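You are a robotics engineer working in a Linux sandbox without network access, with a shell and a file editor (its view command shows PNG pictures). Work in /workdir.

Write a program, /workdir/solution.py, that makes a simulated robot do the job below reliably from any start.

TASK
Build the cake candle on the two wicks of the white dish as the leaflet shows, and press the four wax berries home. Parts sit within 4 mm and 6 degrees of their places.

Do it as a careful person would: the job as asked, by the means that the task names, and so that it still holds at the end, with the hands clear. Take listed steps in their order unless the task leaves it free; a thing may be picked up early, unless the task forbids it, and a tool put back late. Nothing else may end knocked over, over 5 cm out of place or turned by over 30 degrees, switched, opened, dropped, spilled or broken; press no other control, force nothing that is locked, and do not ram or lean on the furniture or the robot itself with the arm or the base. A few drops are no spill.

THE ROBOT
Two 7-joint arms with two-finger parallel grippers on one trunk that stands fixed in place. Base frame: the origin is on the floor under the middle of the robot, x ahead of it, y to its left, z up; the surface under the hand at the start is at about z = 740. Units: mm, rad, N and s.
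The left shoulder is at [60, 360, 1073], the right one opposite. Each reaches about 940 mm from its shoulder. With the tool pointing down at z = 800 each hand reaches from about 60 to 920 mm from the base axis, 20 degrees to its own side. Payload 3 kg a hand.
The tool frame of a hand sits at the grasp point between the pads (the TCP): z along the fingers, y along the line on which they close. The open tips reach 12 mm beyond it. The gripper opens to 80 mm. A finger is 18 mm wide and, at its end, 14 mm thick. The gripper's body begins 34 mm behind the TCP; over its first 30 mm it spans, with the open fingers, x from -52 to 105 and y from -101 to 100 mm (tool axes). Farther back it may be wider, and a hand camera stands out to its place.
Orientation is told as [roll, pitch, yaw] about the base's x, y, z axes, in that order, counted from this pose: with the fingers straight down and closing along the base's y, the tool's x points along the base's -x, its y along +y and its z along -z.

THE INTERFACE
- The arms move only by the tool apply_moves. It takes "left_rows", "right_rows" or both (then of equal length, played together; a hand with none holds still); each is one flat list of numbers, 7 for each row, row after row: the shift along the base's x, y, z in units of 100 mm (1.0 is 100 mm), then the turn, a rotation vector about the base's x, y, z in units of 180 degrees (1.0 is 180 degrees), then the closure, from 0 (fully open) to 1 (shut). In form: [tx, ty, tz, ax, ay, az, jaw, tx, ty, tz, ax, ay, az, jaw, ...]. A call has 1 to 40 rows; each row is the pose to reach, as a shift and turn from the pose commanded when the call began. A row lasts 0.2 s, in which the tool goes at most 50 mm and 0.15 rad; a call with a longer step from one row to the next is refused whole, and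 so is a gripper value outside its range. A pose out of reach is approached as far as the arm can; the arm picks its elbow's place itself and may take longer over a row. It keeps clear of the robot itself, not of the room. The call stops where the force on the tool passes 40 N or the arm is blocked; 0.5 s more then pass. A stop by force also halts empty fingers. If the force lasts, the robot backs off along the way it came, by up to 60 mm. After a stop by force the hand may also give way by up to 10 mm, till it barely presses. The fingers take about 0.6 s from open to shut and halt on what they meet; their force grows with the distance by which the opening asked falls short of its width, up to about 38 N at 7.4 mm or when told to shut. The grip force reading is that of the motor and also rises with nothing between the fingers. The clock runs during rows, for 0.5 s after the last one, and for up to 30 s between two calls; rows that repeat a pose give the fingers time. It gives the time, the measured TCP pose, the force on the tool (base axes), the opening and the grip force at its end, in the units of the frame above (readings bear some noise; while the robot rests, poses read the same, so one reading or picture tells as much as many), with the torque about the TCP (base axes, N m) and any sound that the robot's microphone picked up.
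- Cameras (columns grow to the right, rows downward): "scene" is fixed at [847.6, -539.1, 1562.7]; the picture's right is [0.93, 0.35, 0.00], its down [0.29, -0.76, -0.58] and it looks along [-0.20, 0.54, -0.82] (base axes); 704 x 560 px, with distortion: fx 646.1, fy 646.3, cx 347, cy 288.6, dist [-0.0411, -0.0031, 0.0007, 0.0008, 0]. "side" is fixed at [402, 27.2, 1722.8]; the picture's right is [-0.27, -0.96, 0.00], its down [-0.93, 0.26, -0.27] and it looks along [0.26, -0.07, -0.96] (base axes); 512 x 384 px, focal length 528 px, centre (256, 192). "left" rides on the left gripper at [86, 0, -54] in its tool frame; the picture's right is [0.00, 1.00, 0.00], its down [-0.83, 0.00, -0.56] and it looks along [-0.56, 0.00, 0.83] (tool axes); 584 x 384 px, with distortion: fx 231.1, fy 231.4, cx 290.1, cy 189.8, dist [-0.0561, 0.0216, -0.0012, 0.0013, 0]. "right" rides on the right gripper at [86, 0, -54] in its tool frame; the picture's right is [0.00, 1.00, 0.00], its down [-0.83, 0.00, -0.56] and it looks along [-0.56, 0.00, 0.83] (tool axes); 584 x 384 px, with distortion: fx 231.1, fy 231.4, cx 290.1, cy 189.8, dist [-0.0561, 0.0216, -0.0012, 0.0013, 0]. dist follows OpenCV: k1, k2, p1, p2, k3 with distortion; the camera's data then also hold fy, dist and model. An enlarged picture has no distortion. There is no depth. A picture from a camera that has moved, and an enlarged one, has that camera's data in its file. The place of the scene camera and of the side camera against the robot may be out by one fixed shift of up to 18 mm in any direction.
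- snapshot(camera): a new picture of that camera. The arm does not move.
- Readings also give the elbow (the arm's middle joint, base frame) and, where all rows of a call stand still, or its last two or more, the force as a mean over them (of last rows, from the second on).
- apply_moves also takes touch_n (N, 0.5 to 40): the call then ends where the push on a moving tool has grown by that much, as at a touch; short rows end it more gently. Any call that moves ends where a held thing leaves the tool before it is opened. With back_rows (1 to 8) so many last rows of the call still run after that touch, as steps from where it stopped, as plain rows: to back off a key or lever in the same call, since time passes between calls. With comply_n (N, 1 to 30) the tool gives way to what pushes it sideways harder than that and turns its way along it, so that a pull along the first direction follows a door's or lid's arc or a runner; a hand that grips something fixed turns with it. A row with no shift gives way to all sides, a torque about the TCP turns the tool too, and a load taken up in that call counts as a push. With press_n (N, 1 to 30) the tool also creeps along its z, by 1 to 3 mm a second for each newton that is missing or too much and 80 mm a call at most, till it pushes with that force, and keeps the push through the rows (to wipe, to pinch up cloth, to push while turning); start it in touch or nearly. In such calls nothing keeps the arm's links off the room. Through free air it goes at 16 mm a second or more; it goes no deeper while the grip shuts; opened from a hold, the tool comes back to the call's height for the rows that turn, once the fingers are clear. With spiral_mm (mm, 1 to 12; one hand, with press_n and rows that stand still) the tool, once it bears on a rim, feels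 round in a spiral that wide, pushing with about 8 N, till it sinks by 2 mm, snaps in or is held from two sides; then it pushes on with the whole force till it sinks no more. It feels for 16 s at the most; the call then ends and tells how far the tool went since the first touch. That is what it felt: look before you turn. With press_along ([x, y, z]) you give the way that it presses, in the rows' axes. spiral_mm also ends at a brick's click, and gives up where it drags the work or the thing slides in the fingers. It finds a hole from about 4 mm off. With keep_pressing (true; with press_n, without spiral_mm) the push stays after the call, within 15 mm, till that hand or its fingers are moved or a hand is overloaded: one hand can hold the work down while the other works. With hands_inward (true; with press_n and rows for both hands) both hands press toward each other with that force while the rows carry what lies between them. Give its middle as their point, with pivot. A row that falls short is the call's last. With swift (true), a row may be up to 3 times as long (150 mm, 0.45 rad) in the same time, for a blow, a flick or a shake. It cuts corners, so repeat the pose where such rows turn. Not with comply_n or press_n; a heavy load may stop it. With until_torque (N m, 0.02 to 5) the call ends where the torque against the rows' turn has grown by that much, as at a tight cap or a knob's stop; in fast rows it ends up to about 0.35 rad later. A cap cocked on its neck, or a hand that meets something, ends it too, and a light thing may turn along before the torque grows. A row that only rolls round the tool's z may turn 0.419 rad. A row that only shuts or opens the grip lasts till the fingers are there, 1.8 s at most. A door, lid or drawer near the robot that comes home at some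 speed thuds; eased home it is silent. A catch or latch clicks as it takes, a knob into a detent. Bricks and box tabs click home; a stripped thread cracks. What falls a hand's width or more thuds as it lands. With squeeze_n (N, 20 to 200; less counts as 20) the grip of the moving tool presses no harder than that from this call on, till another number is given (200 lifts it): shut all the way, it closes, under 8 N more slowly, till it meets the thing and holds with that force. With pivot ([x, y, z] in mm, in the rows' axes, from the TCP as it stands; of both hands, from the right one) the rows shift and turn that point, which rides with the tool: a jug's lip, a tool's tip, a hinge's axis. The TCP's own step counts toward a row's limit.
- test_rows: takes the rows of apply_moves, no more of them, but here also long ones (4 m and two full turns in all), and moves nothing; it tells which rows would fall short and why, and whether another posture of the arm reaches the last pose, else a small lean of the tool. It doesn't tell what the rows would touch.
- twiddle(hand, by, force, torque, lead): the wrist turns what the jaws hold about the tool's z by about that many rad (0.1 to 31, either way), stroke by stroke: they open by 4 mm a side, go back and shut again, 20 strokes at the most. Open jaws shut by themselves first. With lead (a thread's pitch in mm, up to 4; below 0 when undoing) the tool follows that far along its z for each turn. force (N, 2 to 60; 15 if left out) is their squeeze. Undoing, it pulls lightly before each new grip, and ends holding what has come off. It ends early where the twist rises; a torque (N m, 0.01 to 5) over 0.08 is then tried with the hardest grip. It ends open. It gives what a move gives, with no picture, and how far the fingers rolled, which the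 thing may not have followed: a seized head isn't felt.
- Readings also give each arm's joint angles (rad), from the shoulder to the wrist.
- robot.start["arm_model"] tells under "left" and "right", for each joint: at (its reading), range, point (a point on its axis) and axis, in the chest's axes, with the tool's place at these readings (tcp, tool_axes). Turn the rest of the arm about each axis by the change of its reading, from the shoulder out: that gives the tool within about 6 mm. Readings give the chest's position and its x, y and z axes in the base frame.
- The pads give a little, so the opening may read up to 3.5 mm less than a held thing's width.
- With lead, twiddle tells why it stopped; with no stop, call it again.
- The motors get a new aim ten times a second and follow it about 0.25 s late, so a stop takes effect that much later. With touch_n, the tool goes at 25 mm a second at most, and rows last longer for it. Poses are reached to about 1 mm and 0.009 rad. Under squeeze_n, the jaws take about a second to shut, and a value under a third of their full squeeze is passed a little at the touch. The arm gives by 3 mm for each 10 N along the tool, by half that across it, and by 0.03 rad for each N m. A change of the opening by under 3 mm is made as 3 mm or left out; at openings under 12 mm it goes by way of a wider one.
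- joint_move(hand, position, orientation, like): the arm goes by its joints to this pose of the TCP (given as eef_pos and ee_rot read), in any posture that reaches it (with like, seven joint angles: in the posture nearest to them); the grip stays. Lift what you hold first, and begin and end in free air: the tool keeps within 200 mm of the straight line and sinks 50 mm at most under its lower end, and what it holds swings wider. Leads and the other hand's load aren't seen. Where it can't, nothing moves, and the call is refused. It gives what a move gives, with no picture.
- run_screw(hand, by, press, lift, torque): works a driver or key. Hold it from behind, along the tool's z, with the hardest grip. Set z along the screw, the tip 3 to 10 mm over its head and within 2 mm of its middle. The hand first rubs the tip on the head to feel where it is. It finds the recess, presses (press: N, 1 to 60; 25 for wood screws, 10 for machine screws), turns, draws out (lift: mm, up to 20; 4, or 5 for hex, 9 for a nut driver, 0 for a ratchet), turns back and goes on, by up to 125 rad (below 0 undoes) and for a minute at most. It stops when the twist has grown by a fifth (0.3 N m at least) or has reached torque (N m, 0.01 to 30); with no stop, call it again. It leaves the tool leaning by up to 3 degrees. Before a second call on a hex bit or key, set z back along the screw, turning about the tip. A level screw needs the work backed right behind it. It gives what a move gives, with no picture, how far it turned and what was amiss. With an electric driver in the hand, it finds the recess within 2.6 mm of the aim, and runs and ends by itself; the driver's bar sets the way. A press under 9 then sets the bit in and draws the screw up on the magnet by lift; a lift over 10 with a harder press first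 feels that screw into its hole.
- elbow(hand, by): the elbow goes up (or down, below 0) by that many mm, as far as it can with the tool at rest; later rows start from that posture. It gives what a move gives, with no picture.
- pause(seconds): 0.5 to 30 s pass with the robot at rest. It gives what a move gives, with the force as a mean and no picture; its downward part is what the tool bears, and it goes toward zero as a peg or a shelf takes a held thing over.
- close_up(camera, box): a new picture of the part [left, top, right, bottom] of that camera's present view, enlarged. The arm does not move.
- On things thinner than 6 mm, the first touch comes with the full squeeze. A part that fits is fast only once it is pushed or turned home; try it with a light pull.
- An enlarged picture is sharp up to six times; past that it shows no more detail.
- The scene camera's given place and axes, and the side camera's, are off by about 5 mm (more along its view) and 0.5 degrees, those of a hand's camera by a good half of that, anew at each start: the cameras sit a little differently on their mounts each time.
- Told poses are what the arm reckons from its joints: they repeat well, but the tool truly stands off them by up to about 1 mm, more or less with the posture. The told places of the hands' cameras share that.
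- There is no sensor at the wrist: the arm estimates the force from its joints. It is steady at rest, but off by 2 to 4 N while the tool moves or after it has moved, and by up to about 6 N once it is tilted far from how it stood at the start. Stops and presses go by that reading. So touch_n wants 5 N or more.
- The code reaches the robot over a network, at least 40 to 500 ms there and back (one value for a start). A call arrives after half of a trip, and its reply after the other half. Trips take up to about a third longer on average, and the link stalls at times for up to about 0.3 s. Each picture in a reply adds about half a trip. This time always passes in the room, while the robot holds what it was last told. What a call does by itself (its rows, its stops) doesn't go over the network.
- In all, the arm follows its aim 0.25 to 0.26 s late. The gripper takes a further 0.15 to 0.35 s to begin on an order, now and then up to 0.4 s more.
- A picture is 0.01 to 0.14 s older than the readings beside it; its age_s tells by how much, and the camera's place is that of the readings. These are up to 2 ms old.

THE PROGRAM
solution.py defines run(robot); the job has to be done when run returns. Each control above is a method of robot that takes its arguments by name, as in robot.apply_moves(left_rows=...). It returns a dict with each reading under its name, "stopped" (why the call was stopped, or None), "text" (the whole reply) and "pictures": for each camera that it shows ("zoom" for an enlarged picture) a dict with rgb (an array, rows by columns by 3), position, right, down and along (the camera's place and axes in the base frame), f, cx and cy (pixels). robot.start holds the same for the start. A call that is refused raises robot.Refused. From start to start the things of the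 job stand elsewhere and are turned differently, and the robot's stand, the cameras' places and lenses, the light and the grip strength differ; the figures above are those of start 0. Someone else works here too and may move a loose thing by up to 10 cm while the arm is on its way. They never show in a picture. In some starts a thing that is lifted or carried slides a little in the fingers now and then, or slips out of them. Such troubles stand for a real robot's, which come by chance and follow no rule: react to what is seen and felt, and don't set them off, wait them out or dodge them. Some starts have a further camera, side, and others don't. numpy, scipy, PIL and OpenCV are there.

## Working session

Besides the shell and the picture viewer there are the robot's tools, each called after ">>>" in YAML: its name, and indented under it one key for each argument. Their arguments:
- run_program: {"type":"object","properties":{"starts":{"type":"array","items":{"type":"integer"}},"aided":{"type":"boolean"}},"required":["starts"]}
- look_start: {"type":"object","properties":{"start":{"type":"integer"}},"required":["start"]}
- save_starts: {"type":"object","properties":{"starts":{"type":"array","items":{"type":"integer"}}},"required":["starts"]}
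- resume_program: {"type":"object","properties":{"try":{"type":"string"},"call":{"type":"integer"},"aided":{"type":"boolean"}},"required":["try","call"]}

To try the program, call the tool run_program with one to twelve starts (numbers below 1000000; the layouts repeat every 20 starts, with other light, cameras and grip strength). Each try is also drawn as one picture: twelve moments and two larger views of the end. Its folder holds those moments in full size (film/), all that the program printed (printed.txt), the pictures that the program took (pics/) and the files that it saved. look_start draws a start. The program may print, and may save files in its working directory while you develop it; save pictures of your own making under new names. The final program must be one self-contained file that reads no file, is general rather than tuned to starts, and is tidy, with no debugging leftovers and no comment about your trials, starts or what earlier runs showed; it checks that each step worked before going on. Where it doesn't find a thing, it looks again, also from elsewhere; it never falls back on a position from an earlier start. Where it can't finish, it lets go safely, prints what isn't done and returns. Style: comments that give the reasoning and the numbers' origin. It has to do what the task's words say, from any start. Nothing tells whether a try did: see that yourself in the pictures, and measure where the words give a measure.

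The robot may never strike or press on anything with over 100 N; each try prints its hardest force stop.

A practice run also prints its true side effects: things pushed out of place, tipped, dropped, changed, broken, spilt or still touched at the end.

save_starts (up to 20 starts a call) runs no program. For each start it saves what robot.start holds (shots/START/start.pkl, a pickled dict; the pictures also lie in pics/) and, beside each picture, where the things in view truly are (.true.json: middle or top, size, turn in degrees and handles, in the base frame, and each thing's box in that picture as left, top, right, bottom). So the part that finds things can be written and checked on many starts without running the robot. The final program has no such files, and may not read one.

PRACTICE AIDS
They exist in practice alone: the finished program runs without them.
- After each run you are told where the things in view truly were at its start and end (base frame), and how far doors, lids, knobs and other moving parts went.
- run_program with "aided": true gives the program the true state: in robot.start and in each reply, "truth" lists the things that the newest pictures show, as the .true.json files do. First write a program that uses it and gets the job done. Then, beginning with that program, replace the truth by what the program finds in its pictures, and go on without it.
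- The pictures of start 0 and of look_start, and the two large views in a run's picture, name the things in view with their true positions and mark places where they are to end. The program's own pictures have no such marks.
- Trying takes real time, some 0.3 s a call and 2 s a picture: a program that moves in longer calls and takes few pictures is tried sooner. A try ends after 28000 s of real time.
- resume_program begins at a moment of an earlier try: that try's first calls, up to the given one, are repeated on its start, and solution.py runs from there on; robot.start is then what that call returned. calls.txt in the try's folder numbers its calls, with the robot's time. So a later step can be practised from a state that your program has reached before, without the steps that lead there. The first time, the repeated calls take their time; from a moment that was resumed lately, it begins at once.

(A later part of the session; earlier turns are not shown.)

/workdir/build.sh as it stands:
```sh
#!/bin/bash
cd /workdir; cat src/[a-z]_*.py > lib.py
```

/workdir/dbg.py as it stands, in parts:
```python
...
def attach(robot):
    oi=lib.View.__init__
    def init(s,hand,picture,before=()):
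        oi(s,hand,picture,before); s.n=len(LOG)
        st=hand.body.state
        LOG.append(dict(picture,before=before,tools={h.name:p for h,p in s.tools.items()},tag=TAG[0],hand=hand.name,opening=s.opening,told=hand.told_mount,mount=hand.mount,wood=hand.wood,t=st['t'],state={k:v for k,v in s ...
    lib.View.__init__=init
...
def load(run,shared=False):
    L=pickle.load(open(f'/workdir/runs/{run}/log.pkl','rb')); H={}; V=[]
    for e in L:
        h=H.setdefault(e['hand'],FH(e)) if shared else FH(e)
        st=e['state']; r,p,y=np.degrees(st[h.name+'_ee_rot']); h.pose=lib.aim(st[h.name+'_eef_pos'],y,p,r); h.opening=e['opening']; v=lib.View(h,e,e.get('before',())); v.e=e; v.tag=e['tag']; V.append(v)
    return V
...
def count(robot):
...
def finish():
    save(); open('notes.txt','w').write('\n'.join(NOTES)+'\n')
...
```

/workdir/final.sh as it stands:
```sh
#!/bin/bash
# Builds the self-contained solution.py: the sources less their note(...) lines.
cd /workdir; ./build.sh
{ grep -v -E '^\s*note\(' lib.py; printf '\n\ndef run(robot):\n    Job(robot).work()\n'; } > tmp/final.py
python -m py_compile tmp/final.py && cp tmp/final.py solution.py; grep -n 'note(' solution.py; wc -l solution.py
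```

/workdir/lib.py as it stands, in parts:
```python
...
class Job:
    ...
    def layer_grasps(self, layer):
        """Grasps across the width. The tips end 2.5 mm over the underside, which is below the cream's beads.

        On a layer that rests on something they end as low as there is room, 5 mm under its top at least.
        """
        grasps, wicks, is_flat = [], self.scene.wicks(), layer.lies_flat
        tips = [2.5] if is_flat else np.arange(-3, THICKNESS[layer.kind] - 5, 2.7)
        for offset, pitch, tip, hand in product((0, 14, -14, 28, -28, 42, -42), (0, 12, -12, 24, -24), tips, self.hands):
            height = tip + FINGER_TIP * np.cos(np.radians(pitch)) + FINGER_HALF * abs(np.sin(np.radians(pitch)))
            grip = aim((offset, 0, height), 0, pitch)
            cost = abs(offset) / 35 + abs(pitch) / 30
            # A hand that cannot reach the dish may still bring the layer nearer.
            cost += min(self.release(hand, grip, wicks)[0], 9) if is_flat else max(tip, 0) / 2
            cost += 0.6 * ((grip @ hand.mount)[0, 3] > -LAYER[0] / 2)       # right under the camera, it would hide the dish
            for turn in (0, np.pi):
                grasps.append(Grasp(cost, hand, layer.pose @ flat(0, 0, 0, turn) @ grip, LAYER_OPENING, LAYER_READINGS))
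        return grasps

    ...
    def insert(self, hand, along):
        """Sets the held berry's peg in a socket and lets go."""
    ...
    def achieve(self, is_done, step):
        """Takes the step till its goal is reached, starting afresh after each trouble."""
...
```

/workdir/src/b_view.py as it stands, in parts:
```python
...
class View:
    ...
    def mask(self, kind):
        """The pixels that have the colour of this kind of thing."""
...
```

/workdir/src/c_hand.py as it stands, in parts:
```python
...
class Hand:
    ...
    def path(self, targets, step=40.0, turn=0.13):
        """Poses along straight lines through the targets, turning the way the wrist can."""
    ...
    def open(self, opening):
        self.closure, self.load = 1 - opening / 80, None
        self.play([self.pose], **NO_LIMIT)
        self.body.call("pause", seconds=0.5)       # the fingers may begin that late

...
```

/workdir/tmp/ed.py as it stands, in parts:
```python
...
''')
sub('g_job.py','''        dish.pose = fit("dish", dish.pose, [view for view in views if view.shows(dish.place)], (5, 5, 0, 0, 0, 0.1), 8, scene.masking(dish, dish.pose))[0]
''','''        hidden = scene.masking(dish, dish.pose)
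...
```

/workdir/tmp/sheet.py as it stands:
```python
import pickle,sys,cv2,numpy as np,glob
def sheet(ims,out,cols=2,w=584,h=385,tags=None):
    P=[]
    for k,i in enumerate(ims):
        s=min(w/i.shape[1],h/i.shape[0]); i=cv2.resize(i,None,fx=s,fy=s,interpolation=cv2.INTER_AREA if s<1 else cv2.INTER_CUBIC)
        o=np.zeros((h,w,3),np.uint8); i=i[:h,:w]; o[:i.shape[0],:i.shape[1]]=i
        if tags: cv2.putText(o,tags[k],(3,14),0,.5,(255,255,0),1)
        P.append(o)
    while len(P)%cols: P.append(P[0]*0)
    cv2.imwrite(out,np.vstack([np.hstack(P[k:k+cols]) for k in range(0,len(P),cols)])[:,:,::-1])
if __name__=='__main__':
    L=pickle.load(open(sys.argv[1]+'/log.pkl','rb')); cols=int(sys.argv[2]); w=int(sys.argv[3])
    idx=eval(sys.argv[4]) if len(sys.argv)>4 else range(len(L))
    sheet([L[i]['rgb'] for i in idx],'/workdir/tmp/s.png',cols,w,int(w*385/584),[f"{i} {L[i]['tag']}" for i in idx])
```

```bash
cd /workdir; grep -n "snapshot\|close_up\|joint_move" runs/077_start27/calls.txt | awk '{printf "%s:%s ", $1,$4}' | cut -c1-1200; echo; ls runs/077_start27/pics/*.png | sed 's/.*\///' | head -60 | tr '\n' ' '; echo; grep -h "grasp " runs/075*/notes.txt | grep False | awk '{print $10}' | sort | uniq -c; grep -h -A4 "grasp " runs/07[45]*/notes.txt | grep -E "grasp .*False|held" | awk '/grasp/{p=$11} /held/{print p, $NF}' | sort -n | awk '{a[$1]=a[$1]" "$2} END{for(k in a) print k":"a[k]}'
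```

```text
6:6:snapshot 8:8:snapshot 10:10:snapshot 12:12:snapshot 14:14:snapshot 17:17:snapshot 19:19:snapshot 21:21:snapshot 23:23:snapshot 25:25:snapshot 31:31:snapshot 45:45:snapshot 54:54:snapshot 59:59:snapshot 71:71:snapshot 77:77:snapshot 82:82:snapshot 92:92:snapshot 101:101:snapshot 110:110:snapshot 121:121:snapshot 127:127:snapshot 135:135:snapshot 144:144:snapshot 150:150:snapshot 158:158:snapshot 162:162:snapshot 171:171:snapshot 187:187:joint_move 189:189:snapshot 191:191:snapshot 193:193:snapshot 195:195:snapshot 197:197:snapshot 200:200:snapshot 202:202:snapshot 204:204:snapshot 206:206:snapshot 208:208:snapshot 214:214:snapshot 225:225:snapshot 233:233:snapshot 239:239:snapshot 244:244:snapshot 255:255:snapshot 263:263:snapshot 267:267:joint_move 272:272:snapshot 284:284:snapshot 293:293:snapshot 299:299:close_up 301:301:close_up 317:317:close_up 319:319:close_up 336:336:close_up 338:338:close_up 356:356:close_up 360:360:close_up 361:361:close_up 368:368:snapshot 369:369:close_up 381:381:snapshot 382:382:close_up 401:401:close_up 403:403:close_up 419:419:close_up 421:421:close_up 432:432:close_up 434:434:close_up 450:450:close_up 454:454:close_up 455:455:close_up 459:459:join

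000_left.png 000_right.png 000_scene.png 000_side.png 007_left.png 010_left.png 013_left.png 015_left.png 018_left.png 022_right.png 024_right.png 027_right.png 029_right.png 032_right.png 039_left.png 056_left.png 067_left.png 073_left.png 087_left.png 094_left.png 100_left.png 112_left.png 122_left.png 132_right.png 145_right.png 151_right.png 160_right.png 169_right.png 176_right.png 184_right.png 189_right.png 198_right.png 219_left.png 221_left.png 223_left.png 225_left.png 228_left.png 231_right.png 233_right.png 235_right.png 238_right.png 240_right.png 247_left.png 258_left.png 267_left.png 273_left.png 279_left.png 290_left.png 299_left.png 308_right.png 321_right.png 331_right.png 337_zoom.png 339_zoom.png 356_zoom.png 358_zoom.png 376_zoom.png 378_zoom.png 397_zoom.png 401_zoom.png 
      8 [-0.00
      1 [-3.46
     46 [0.00
-15.0: 846.0]
-24.0: 0.42 0.46
24.0: 0.74
12.0: 0.90 0.93 0.93 0.94 0.97 0.97 1.00 1.00 1050.2] one)
0.00: 0.93 0.97 0.97 0.98 0.98 0.98 0.99 0.99 0.99 0.99 0.99 1.00 1.00 1.00 1.00 1.00 1.00 1.00 1.00 1.00 1.00 1.00 1.00 1.00 1.00 1.00 1.00 1.00 1.00 1.00 1.00 1.00 1.00 1.00 1.00 1.00 1.00 1.00 1.00 1.00 1.00 1.00 1.00 1.00 1050.0] 1050.1] 1050.3] 1050.3] 1050.6] 780.3] 874.7] 880.6] 880.7] 881.3] 919.1] one) one) one) one) one) one) one)
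-12.0: 0.65 0.78 1.00 1.00 1.00
```

```bash
cd /workdir; python - <<'E'
import sys; sys.path.insert(0,'tmp'); from sheet import sheet; import cv2
n=['184_right','189_right','198_right','258_left']
sheet([cv2.imread(f'runs/077_start27/pics/{x}.png')[:,:,::-1] for x in n],'tmp/s.png',2,700,460,n)
E
python - <<'E'
import glob,re,collections
D=collections.defaultdict(list)
for f in sorted(glob.glob('/workdir/runs/0[5-7]*/notes.txt')):
    p=None
    for l in open(f):
        if ' measure ' in l: kind=l.split()[3]
        m=re.search(r'grasp \w+ \S+ False \[.*?\] \[(\S+) (\S+) (\S+)\]',l)
        if m: p=round(float(m[2]))
        if ' held [' in l and p is not None: D[p,'cream' if kind=='cream' else 'smooth'].append(float(l.split()[-1])); p=None
for k in sorted(D): 
    v=sorted(D[k]); print(k,len(v),v[:10])
E
```

```text
(-24, 'smooth') 2 [0.42, 0.46]
(-12, 'cream') 4 [0.72, 0.86, 0.89, 0.93]
(-12, 'smooth') 19 [0.65, 0.65, 0.78, 0.94, 0.99, 1.0, 1.0, 1.0, 1.0, 1.0]
(0, 'cream') 115 [0.73, 0.77, 0.79, 0.8, 0.81, 0.81, 0.81, 0.81, 0.82, 0.82]
(0, 'smooth') 204 [0.51, 0.66, 0.87, 0.91, 0.92, 0.92, 0.93, 0.93, 0.93, 0.94]
(12, 'cream') 11 [0.69, 0.73, 0.74, 0.75, 0.78, 0.78, 0.79, 0.79, 0.8, 0.83]
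(12, 'smooth') 38 [0.81, 0.83, 0.85, 0.85, 0.85, 0.86, 0.88, 0.88, 0.88, 0.9]
(24, 'cream') 1 [0.91]
(24, 'smooth') 6 [0.74, 0.85, 0.87, 0.92, 0.96, 0.96]
```

View /workdir/tmp/s.png

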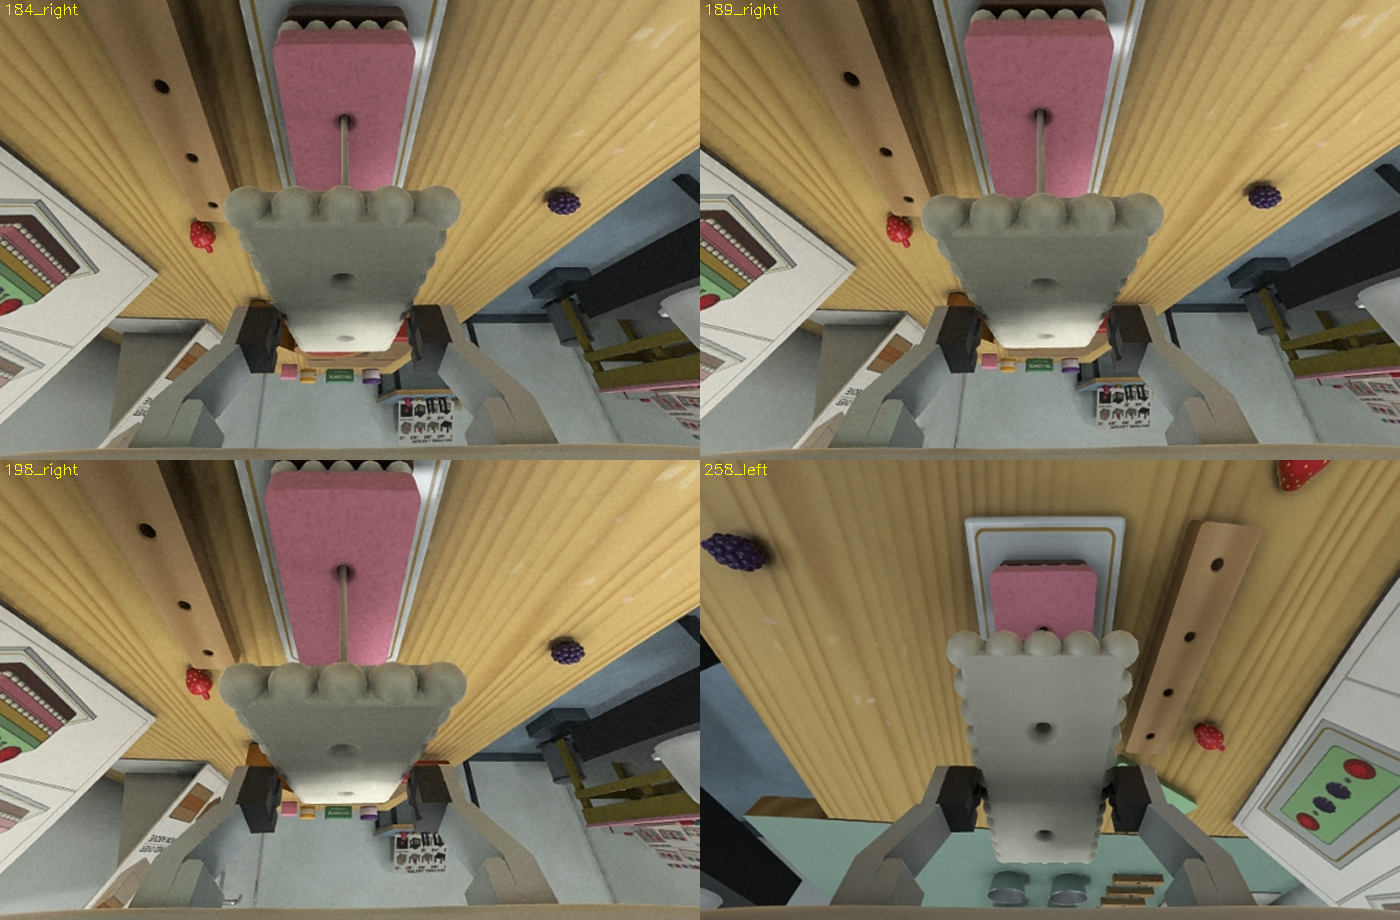

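```bash
cd /workdir; python - <<'E'
import glob,re,collections,numpy as np
D=collections.defaultdict(list)
for f in sorted(glob.glob('/workdir/runs/0[5-7]*/notes.txt')):
    cur=None
    def close(bad=False):
        global cur
        if cur and (cur['n'] or bad): D[cur['p'],cur['hid']].append((cur['n']+100*bad,f.split('/')[3],cur['kind']))
        cur=None
    for l in open(f):
        if ' measure ' in l: kind=l.split()[3]
        m=re.search(r'grasp \w+ \S+ False \[.*?\] \[(\S+) (\S+) (\S+)\]',l)
        if m and 'berry' not in kind: close(); cur=dict(p=round(float(m[2])),n=0,hid=False,kind=kind)
        if cur is None: continue
        if re.search(r' dish \[',l) and float(l.split()[-1])<.55: cur['hid']=True
        if re.search(r'c\d+ thread ',l): cur['n']+=1
        if 'TROUBLE' in l: close('does not sit' in l or 'does not go over' in l)
    close()
for k in sorted(D):
    v=D[k]; print(k,len(v),'missed',sum(x[0]>1 for x in v),[x for x in v if x[0]>1][:8])
E
```

```text
(-24, False) 2 missed 2 [(100, '075_start166', 'yellow'), (100, '075_start176', 'yellow')]
(-12, False) 21 missed 4 [(3, '056_start123', 'yellow'), (2, '074_start163', 'yellow'), (104, '074_start167', 'cream'), (13, '075_start176', 'cream')]
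(-12, True) 2 missed 1 [(2, '051_start129', 'brown')]
(0, False) 310 missed 4 [(113, '053_start115', 'brown'), (3, '053_start117', 'brown'), (3, '059_start140', 'yellow'), (2, '071_start145', 'yellow')]
(0, True) 8 missed 7 [(4, '050_start83', 'pink'), (6, '050_start83', 'yellow'), (3, '059_start136', 'cream'), (6, '059_start139', 'pink'), (6, '071_start146', 'yellow'), (4, '074_start158', 'cream'), (6, '074_start159', 'pink')]
(12, False) 33 missed 0 []
(12, True) 16 missed 13 [(3, '050_start81', 'cream'), (2, '051_start114', 'yellow'), (6, '053_start115', 'yellow'), (106, '053_start116', 'cream'), (4, '059_start134', 'brown'), (2, '059_start134', 'yellow'), (6, '059_start143', 'yellow'), (2, '067_start246', 'brown')]
(24, True) 7 missed 6 [(4, '053_start116', 'yellow'), (10, '059_start136', 'yellow'), (4, '067_start336', 'yellow'), (4, '074_start156', 'yellow'), (3, '074_start158', 'cream'), (2, '074_start162', 'brown')]
```

```bash
cd /workdir; python - <<'E'
import sys; sys.path.insert(0,'tmp'); from sub import sub
sub('g_job.py','''            cost = abs(offset) / 35 + abs(pitch) / 30
''','''            # Pitched back, the camera sees the held layer's top too flatly to measure it well.
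            cost = abs(offset) / 35 + max(pitch / 30, -pitch / 10)
''')
E
./build.sh; cat > solution.py <<'E'
import sys; sys.path.insert(0,'/workdir')
from lib import *
import lib, dbg
def run(robot):
    dbg.attach(robot); dbg.count(robot); job=Job(robot)
    orig=Job.layer_grasps
    WANT=[(28,0),(14,12),(0,24),(42,0),(28,12),(28,0)]
    def lg(self,layer):
        G=orig(self,layer); keys=[k for k in product((0, 14, -14, 28, -28, 42, -42), (0, 12, -12, 24, -24), [0], (0,1),(0,1))]
        if len(keys)==len(G):
            for g,k in zip(G,keys): g.cost+=3*(k[:2]!=WANT[self.scene.stacked])
        return G
    Job.layer_grasps=lg
    try: all(job.achieve(lambda: job.scene.stacked > level, job.add_layer) for level in range(6))
    finally: dbg.finish()
E
```

```text
(no output)
```

>>> run_program:
  starts: [184,187]

```text
start 184: the program ran to its end; ended at 303 s after 195 calls; force stops 0; side effects: none; picture: runs/078_start184/film.png
truly, at the start (base frame, mm): wicked cake dish middle [647.0, -22.0, 787.0], turned -91.0 degrees; brown wax sponge middle [771.0, 161.0, 747.0], turned -90.0 degrees; wax cream layer middle [521.0, -148.0, 745.0], turned -8.0 degrees; pink wax sponge middle [544.0, -253.0, 747.0], turned -27.0 degrees; wax cream layer middle [547.0, 174.0, 745.0], turned -85.0 degrees; yellow wax sponge middle [465.0, -7.0, 747.0], turned -63.0 degrees; green wax icing middle [708.0, -201.0, 746.0], turned -177.0 degrees; wax strawberry middle [561.0, 60.0, 750.0], turned 103.0 degrees; wax blackberry middle [634.0, 103.0, 749.0], turned 118.0 degrees; wax blackberry middle [432.0, -126.0, 749.0], turned -75.0 degrees; wax strawberry middle [684.0, -139.0, 750.0], turned 4.0 degrees; unwicked tin middle [620.0, -408.0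, 753.0], turned -90.0 degrees; red tape gun middle [603.0, 326.0, 769.0], turned 0.0 degrees; unwicked tin middle [712.0, -408.0, 753.0], turned -90.0 degrees; unwicked tin middle [620.0, -500.0, 753.0], turned -90.0 degrees; unwicked tin middle [712.0, -500.0, 753.0], turned -90.0 degrees
truly, at the end (base frame, mm): wicked cake dish middle [648.0, -22.0, 787.0], turned -91.0 degrees; brown wax sponge middle [647.0, -23.0, 756.0], turned -90.0 degrees; wax cream layer middle [649.0, -22.0, 768.0], turned 90.0 degrees; pink wax sponge middle [648.0, -23.0, 780.0], turned -91.0 degrees; wax cream layer middle [648.0, -21.0, 792.0], turned -91.0 degrees; yellow wax sponge middle [648.0, -22.0, 804.0], turned -90.0 degrees; green wax icing middle [648.0, -21.0, 816.0], turned -90.0 degrees; wax strawberry middle [561.0, 60.0, 750.0], turned 103.0 degrees; wax blackberry middle [634.0, 103.0, 749.0], turned 118.0 degrees; wax blackberry middle [432.0, -126.0, 749.0], turned -75.0 degrees; wax strawberry middle [684.0, -139.0, 750.0], turned 4.0 degrees; berry block middle [740.0, -15.0, 748.0], turned -90.0 degrees; brown carton back bottom flap middle [486.0, 535.0, 750.0], turned to 0.0 degrees (shut 90.0, open 0.0); cake candle leaflet middle [960.0, -27.0, 873.0], turned -91.0 degrees; brown carton right bottom flap middle [490.0, 505.0, 744.0], turned to -0.0 degrees (shut 90.0, open 0.0); brown carton back wall middle [570.0, 535.0, 750.0], turned to 178.0 degrees (shut 90.0, open 0.0)
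truly, parts that move: brown carton back bottom flap turns from 90 (shut) to 0 (open) degrees: 0 at the start, 0 to 0 on the way, 0 at the end; brown carton right bottom flap turns from 90 (shut) to 0 (open) degrees: -0 at the start, -0 to -0 on the way, -0 at the end; brown carton back wall turns from 90 (shut) to 0 (open) degrees: 178 at the start, 178 to 178 on the way, 178 at the end; brown carton right wall turns from 90 (shut) to 0 (open) degrees: 2 at the start, 2 to 2 on the way, 2 at the end; brown carton front bottom flap turns from 90 (shut) to 0 (open) degrees: 0 at the start, 0 to 0 on the way, 0 at the end; brown carton right top flap turns from 90 (shut) to 0 (open) degrees: -0 at the start, -0 to -0 on the way, -0 at the end; brown carton left bottom flap turns from 90 (shut) to 0 (open) degrees: 0 at the start, 0 to 0 on the way, 0 at the end

start 187: the program ran to its end; ended at 621 s after 367 calls; force stops 0; side effects: none; picture: runs/078_start187/film.png
truly, at the start (base frame, mm): wicked cake dish middle [649.0, 135.0, 787.0], turned -85.0 degrees; brown wax sponge middle [748.0, 340.0, 747.0], turned 138.0 degrees; wax cream layer middle [509.0, 87.0, 745.0], turned 4.0 degrees; pink wax sponge middle [487.0, -20.0, 747.0], turned 157.0 degrees; wax cream layer middle [474.0, 309.0, 745.0], turned 60.0 degrees; yellow wax sponge middle [589.0, 316.0, 747.0], turned -78.0 degrees; green wax icing middle [763.0, -22.0, 746.0], turned 147.0 degrees; wax strawberry middle [796.0, 66.0, 750.0], turned -141.0 degrees; wax blackberry middle [465.0, 185.0, 749.0], turned 172.0 degrees; wax blackberry middle [644.0, -54.0, 749.0], turned -107.0 degrees; wax strawberry middle [765.0, 253.0, 750.0], turned -19.0 degrees; red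 tape gun middle [604.0, 475.0, 769.0], turned 0.0 degrees; berry block middle [740.0, 135.0, 748.0], turned -90.0 degrees; brown carton right wall middle [570.0, 655.0, 744.0], turned to 2.0 degrees (shut 90.0, open 0.0); brown carton right bottom flap middle [490.0, 655.0, 744.0], turned to -0.0 degrees (shut 90.0, open 0.0); brown carton right top flap middle [650.0, 655.0, 744.0], turned to -0.0 degrees (shut 90.0, open 0.0)
truly, at the end (base frame, mm): wicked cake dish middle [649.0, 135.0, 787.0], turned -85.0 degrees; brown wax sponge middle [649.0, 134.0, 756.0], turned 95.0 degrees; wax cream layer middle [649.0, 134.0, 768.0], turned -85.0 degrees; pink wax sponge middle [648.0, 134.0, 780.0], turned 95.0 degrees; wax cream layer middle [649.0, 134.0, 792.0], turned -86.0 degrees; yellow wax sponge middle [648.0, 135.0, 804.0], turned -85.0 degrees; green wax icing middle [649.0, 136.0, 816.0], turned 95.0 degrees; wax strawberry middle [796.0, 66.0, 750.0], turned -141.0 degrees; wax blackberry middle [465.0, 185.0, 749.0], turned 172.0 degrees; wax blackberry middle [644.0, -54.0, 749.0], turned -107.0 degrees; wax strawberry middle [765.0, 253.0, 750.0], turned -19.0 degrees; berry block middle [740.0, 135.0, 748.0], turned -90.0 degrees; cake candle leaflet middle [962.0, 144.0, 873.0], turned -84.0 degrees; brown carton right bottom flap middle [490.0, 655.0, 744.0], turned to -0.0 degrees (shut 90.0, open 0.0); red tape gun middle [604.0, 475.0, 769.0], turned 0.0 degrees; brown carton back bottom flap middle [486.0, 685.0, 750.0], turned to 0.0 degrees (shut 90.0, open 0.0)
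truly, parts that move: brown carton right wall turns from 90 (shut) to 0 (open) degrees: 2 at the start, 2 to 2 on the way, 2 at the end; brown carton right bottom flap turns from 90 (shut) to 0 (open) degrees: -0 at the start, -0 to -0 on the way, -0 at the end; brown carton right top flap turns from 90 (shut) to 0 (open) degrees: -0 at the start, -0 to -0 on the way, -0 at the end; brown carton back bottom flap turns from 90 (shut) to 0 (open) degrees: 0 at the start, 0 to 0 on the way, 0 at the end; brown carton back wall turns from 90 (shut) to 0 (open) degrees: 178 at the start, 178 to 178 on the way, 178 at the end; brown carton back top flap turns from 90 (shut) to 0 (open) degrees: 0 at the start, 0 to 0 on the way, 0 at the end
Starting afresh: the cream does not sit in the hand as it did.
Starting afresh: the cream does not sit in the hand as it did.
Starting afresh: the cream does not sit in the hand as it did.
```

```bash
cd /workdir; cp solution.py tmp/force_grip.py; cp tmp/final_v1.py solution.py; for s in 184 187; do echo == $s; grep -E "grasp|held|thread|TROUBLE| dish \[|hole" runs/078_start$s/notes.txt | cut -c1-130; done
```

```text
== 184
12 c31 grasp left 3.50 False [771.0 160.1 755.1] [0.00 0.00 0.00] [8.42 3.05]
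13 c40 held [1.03 -0.00 0.21] [-0.07 0.04 -0.27] 1.00
13 c40 dish [647.8 -22.3 740.1] [0.92 0.00] 1.00
13 c46 thread 30 -0.40 [0.80 0.70 0.70] [0 0] 0
15 c58 grasp right 1.28 False [534.6 -149.8 756.1] [0.00 12.0 0.00] [15.9 2.47]
16 c67 hole [0.86 0.25 0.00] 17.6
16 c67 hole [0.44 -0.01 0.00] 17.1
16 c67 held [1.29 0.07 0.67] [-0.03 -0.52 0.32] 0.65
16 c67 dish [647.0 -22.4 740.0] [0.77 0.00] 1.00
16 c70 thread 27 -0.65 [0.60 0.50 1.60] [0 0] 3.14
18 c79 grasp right 1.82 False [542.4 -253.2 757.3] [-0.00 24.0 0.00] [30.0 2.63]
19 c88 held [0.18 0.26 -0.27] [-0.04 -0.71 -0.02] 0.74
19 c88 dish [647.7 -22.7 740.0] [0.76 0.01] 1.00
19 c96 thread 24 -0.85 [-0.50 0.70 1.20] [0 0] 0
21 c106 grasp right 1.85 False [543.4 214.8 754.5] [0.00 0.00 0.00] [30.0 2.52]
22 c115 hole [0.80 -0.06 0.00] 13.2
22 c115 hole [0.73 0.09 0.00] 13.5
22 c115 held [-1.65 0.17 -1.62] [-0.05 4.35 0.05] 0.52
22 c115 dish [647.7 -22.7 740.0] [0.00 0.00] 0.00
23 c119 dish [647.9 -21.9 740.0] [0.84 0.01] 0.99
23 c127 thread 0 1.90 [1.00 -0.40 3.90] [0 0] 0
25 c136 grasp right 1.81 False [451.4 16.9 755.9] [0.00 12.0 0.00] [30.0 2.33]
26 c148 hole [1.30 0.60 0.00] 20.4
26 c148 hole [-0.12 -0.00 0.00] 20.6
26 c148 held [-1.11 -0.41 -0.15] [0.11 -0.31 0.38] 0.92
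26 c148 dish [647.7 -22.7 740.0] [0.00 0.00] 0.00
27 c152 dish [649.0 -21.1 740.0] [2.08 0.01] 1.00
27 c163 thread 0 0.01 [2.70 -0.80 0.60] [0 0] 0
29 c172 grasp right 0.83 False [734.8 -199.6 754.5] [0.00 0.00 0.00] [29.3 2.53]
30 c181 hole [-0.97 0.37 0.00] 14.2
30 c181 hole [-0.04 0.04 0.00] 14.1
30 c181 held [-0.23 -0.28 0.03] [0.08 -0.14 0.15] 1.00
30 c181 dish [647.0 -23.1 740.0] [0.79 0.00] 0.46
31 c185 dish [648.5 -21.6 740.0] [1.32 0.01] 1.00
31 c191 thread 0 0.32 [1.80 0.00 1.10] [0 0] 0
== 187
12 c31 grasp left 4.42 False [738.7 350.1 756.5] [0.00 12.0 0.00] [12.9 2.92]
13 c45 held [0.41 0.29 -0.37] [-0.04 -0.23 0.07] 0.97
13 c45 dish [649.3 134.9 740.0] [0.98 0.01] 1.00
13 c53 thread 36 -0.07 [-2.00 1.20 2.30] [0 0] 0
15 c62 grasp left 1.88 False [523.6 88.3 756.3] [-0.00 12.0 0.00] [29.5 2.72]
16 c71 hole [0.30 -0.28 0.00] 18.8
16 c71 hole [0.28 0.15 0.00] 18.4
16 c71 held [-0.57 0.15 0.44] [-0.01 0.38 -0.49] 0.61
16 c71 dish [649.3 135.0 740.0] [0.10 0.00] 1.00
16 c76 thread 27 -0.00 [-0.70 -0.20 1.90] [0 0] 3.14
18 c85 grasp left 1.82 False [487.8 -19.8 757.3] [-0.00 24.0 0.00] [30.0 2.68]
19 c98 held [-0.01 -0.29 -0.05] [0.03 0.67 -0.12] 0.74
19 c98 dish [649.5 135.0 740.0] [0.26 0.00] 1.00
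19 c100 thread 24 -0.63 [-1.80 -1.60 0.30] [0 0] 0
21 c110 grasp left 1.90 False [494.5 345.1 754.6] [0.00 0.00 0.00] [18.0 2.59]
22 c122 hole [0.21 -0.11 0.00] 13.9
22 c122 hole [0.58 -0.48 0.00] 14.0
22 c122 held [-1.01 -0.71 -2.52] [0.01 4.86 -0.62] 0.35
22 c122 TROUBLE the cream does not sit in the hand as it did
33 c166 grasp left 1.85 False [570.8 -133.2 754.6] [0.00 0.00 0.00] [30.0 2.63]
34 c175 hole [1.15 -0.41 0.00] 13.8
34 c175 hole [0.37 -0.20 0.00] 13.9
34 c175 held [1.58 -0.10 -1.29] [0.00 -2.73 -0.18] 0.29
34 c175 TROUBLE the cream does not sit in the hand as it did
45 c219 grasp left 1.85 False [570.7 -131.9 754.6] [0.00 0.00 0.00] [30.0 2.58]
46 c231 hole [0.47 -0.37 0.00] 14.0
46 c231 hole [0.59 -0.31 0.00] 14.7
46 c231 held [1.26 -0.42 -2.26] [-0.02 -4.82 0.68] 0.26
46 c231 TROUBLE the cream does not sit in the hand as it did
57 c275 grasp left 1.85 False [570.0 -131.9 754.6] [0.00 0.00 0.00] [30.0 2.64]
58 c285 hole [1.53 0.17 0.00] 12.7
58 c285 hole [-0.10 0.05 0.00] 12.8
58 c285 held [1.43 0.00 0.23] [-0.00 0.42 0.25] 0.82
58 c285 dish [648.6 135.1 740.0] [0.00 0.00] 0.00
59 c289 dish [651.3 134.5 740.0] [2.74 0.01] 1.00
59 c295 thread 3 0.58 [-0.40 0.70 2.90] [0 0] 0
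61 c304 grasp left 1.80 False [595.7 289.2 756.3] [0.00 12.0 0.00] [30.0 2.72]
62 c317 hole [0.06 -0.16 0.00] 20.8
62 c317 hole [-0.04 0.20 0.00] 20.9
62 c317 held [-0.02 -0.16 0.08] [0.05 0.19 -0.33] 0.82
62 c317 dish [648.6 135.1 740.0] [0.00 0.00] 0.00
63 c321 dish [651.5 133.9 740.0] [3.14 0.00] 1.00
63 c327 thread 0 0.29 [0.50 0.40 1.80] [0 0] 0
65 c339 grasp right 1.79 False [740.3 -7.84 754.9] [0.00 0.00 0.00] [10.0 2.89]
66 c349 hole [-1.03 0.34 0.00] 16.4
66 c349 hole [-0.19 -0.03 0.00] 13.7
66 c349 held [-0.04 -0.40 0.27] [0.07 -0.06 -0.19] 1.00
66 c349 dish [648.5 135.3 740.0] [0.31 0.00] 0.25
67 c353 dish [650.0 134.4 740.0] [1.57 0.00] 1.00
67 c363 thread 0 0.69 [0.10 0.00 1.20] [0 0] 0
```

```bash
cd /workdir; cat > tmp/ov.py <<'E'
import sys; sys.path.insert(0,'/workdir'); sys.path.insert(0,'/workdir/tmp')
import dbg,lib,cv2,numpy as np
from sheet import sheet
V=dbg.load('078_start187'); ims=[]
for i in (22,46,58):
    v=V[i]; ims+=[v.rgb,(np.dstack([v.mask('cream')]*3)*150+v.rgb*0.4).astype(np.uint8)]
sheet(ims,'tmp/s.png',2,584,385)
E
python tmp/ov.py
```

```text
(no output)
```

View /workdir/tmp/s.png

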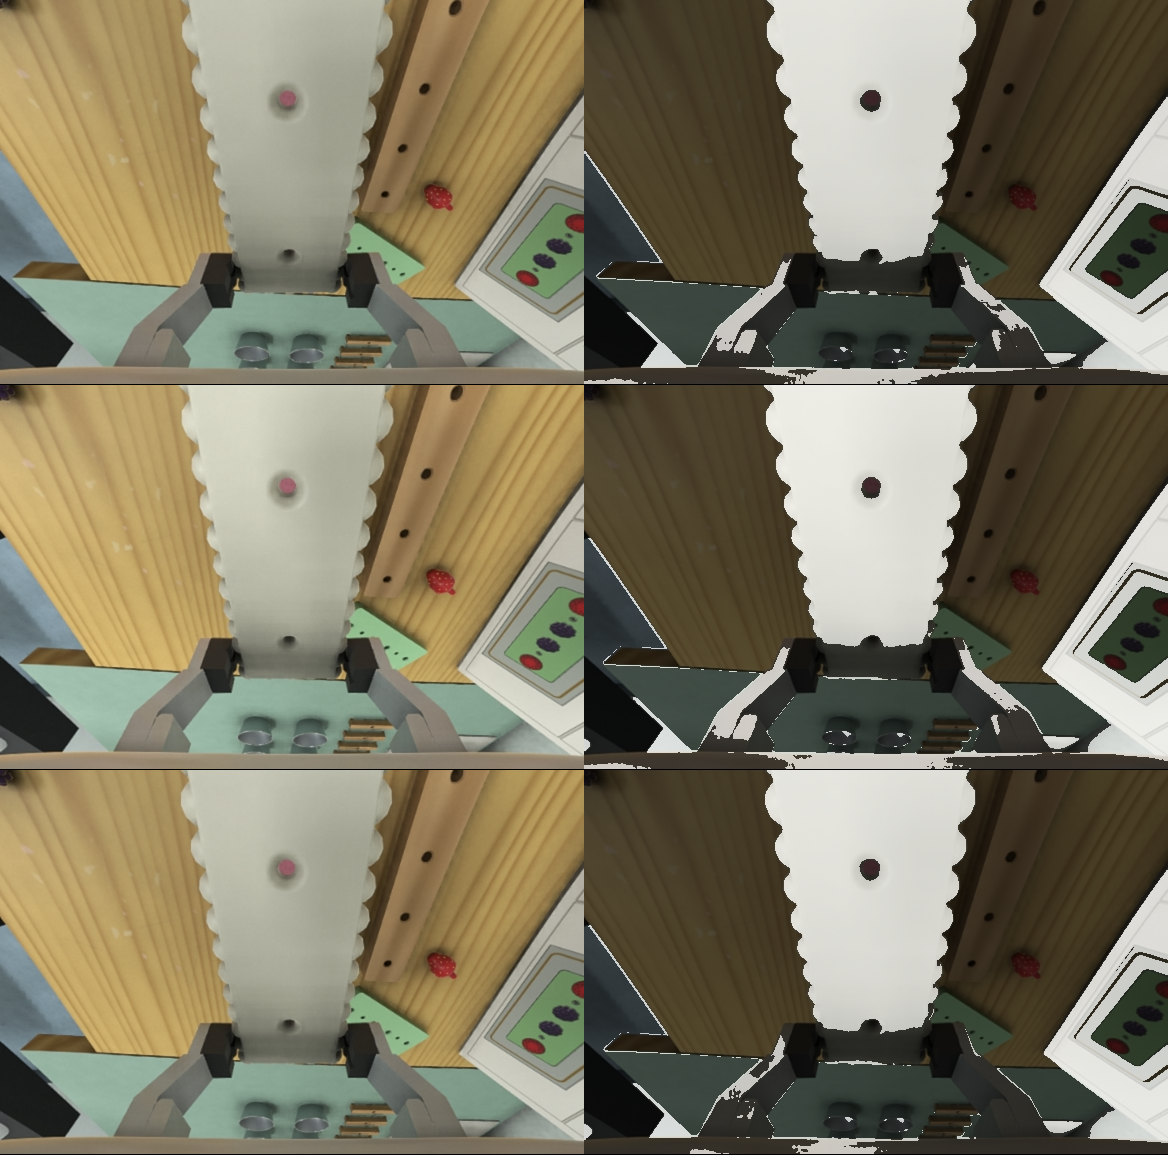

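```bash
cd /workdir; ./final.sh; python tmp/unused.py; diff solution.py tmp/final_v1.py; cp solution.py tmp/final_v2.py
```

```text
1930 solution.py
undefined set()
1464,1465c1464
<             # Pitched back, the camera sees the held layer's top too flatly to measure it well.
<             cost = abs(offset) / 35 + max(pitch / 30, -pitch / 10)
---
>             cost = abs(offset) / 35 + abs(pitch) / 30
```

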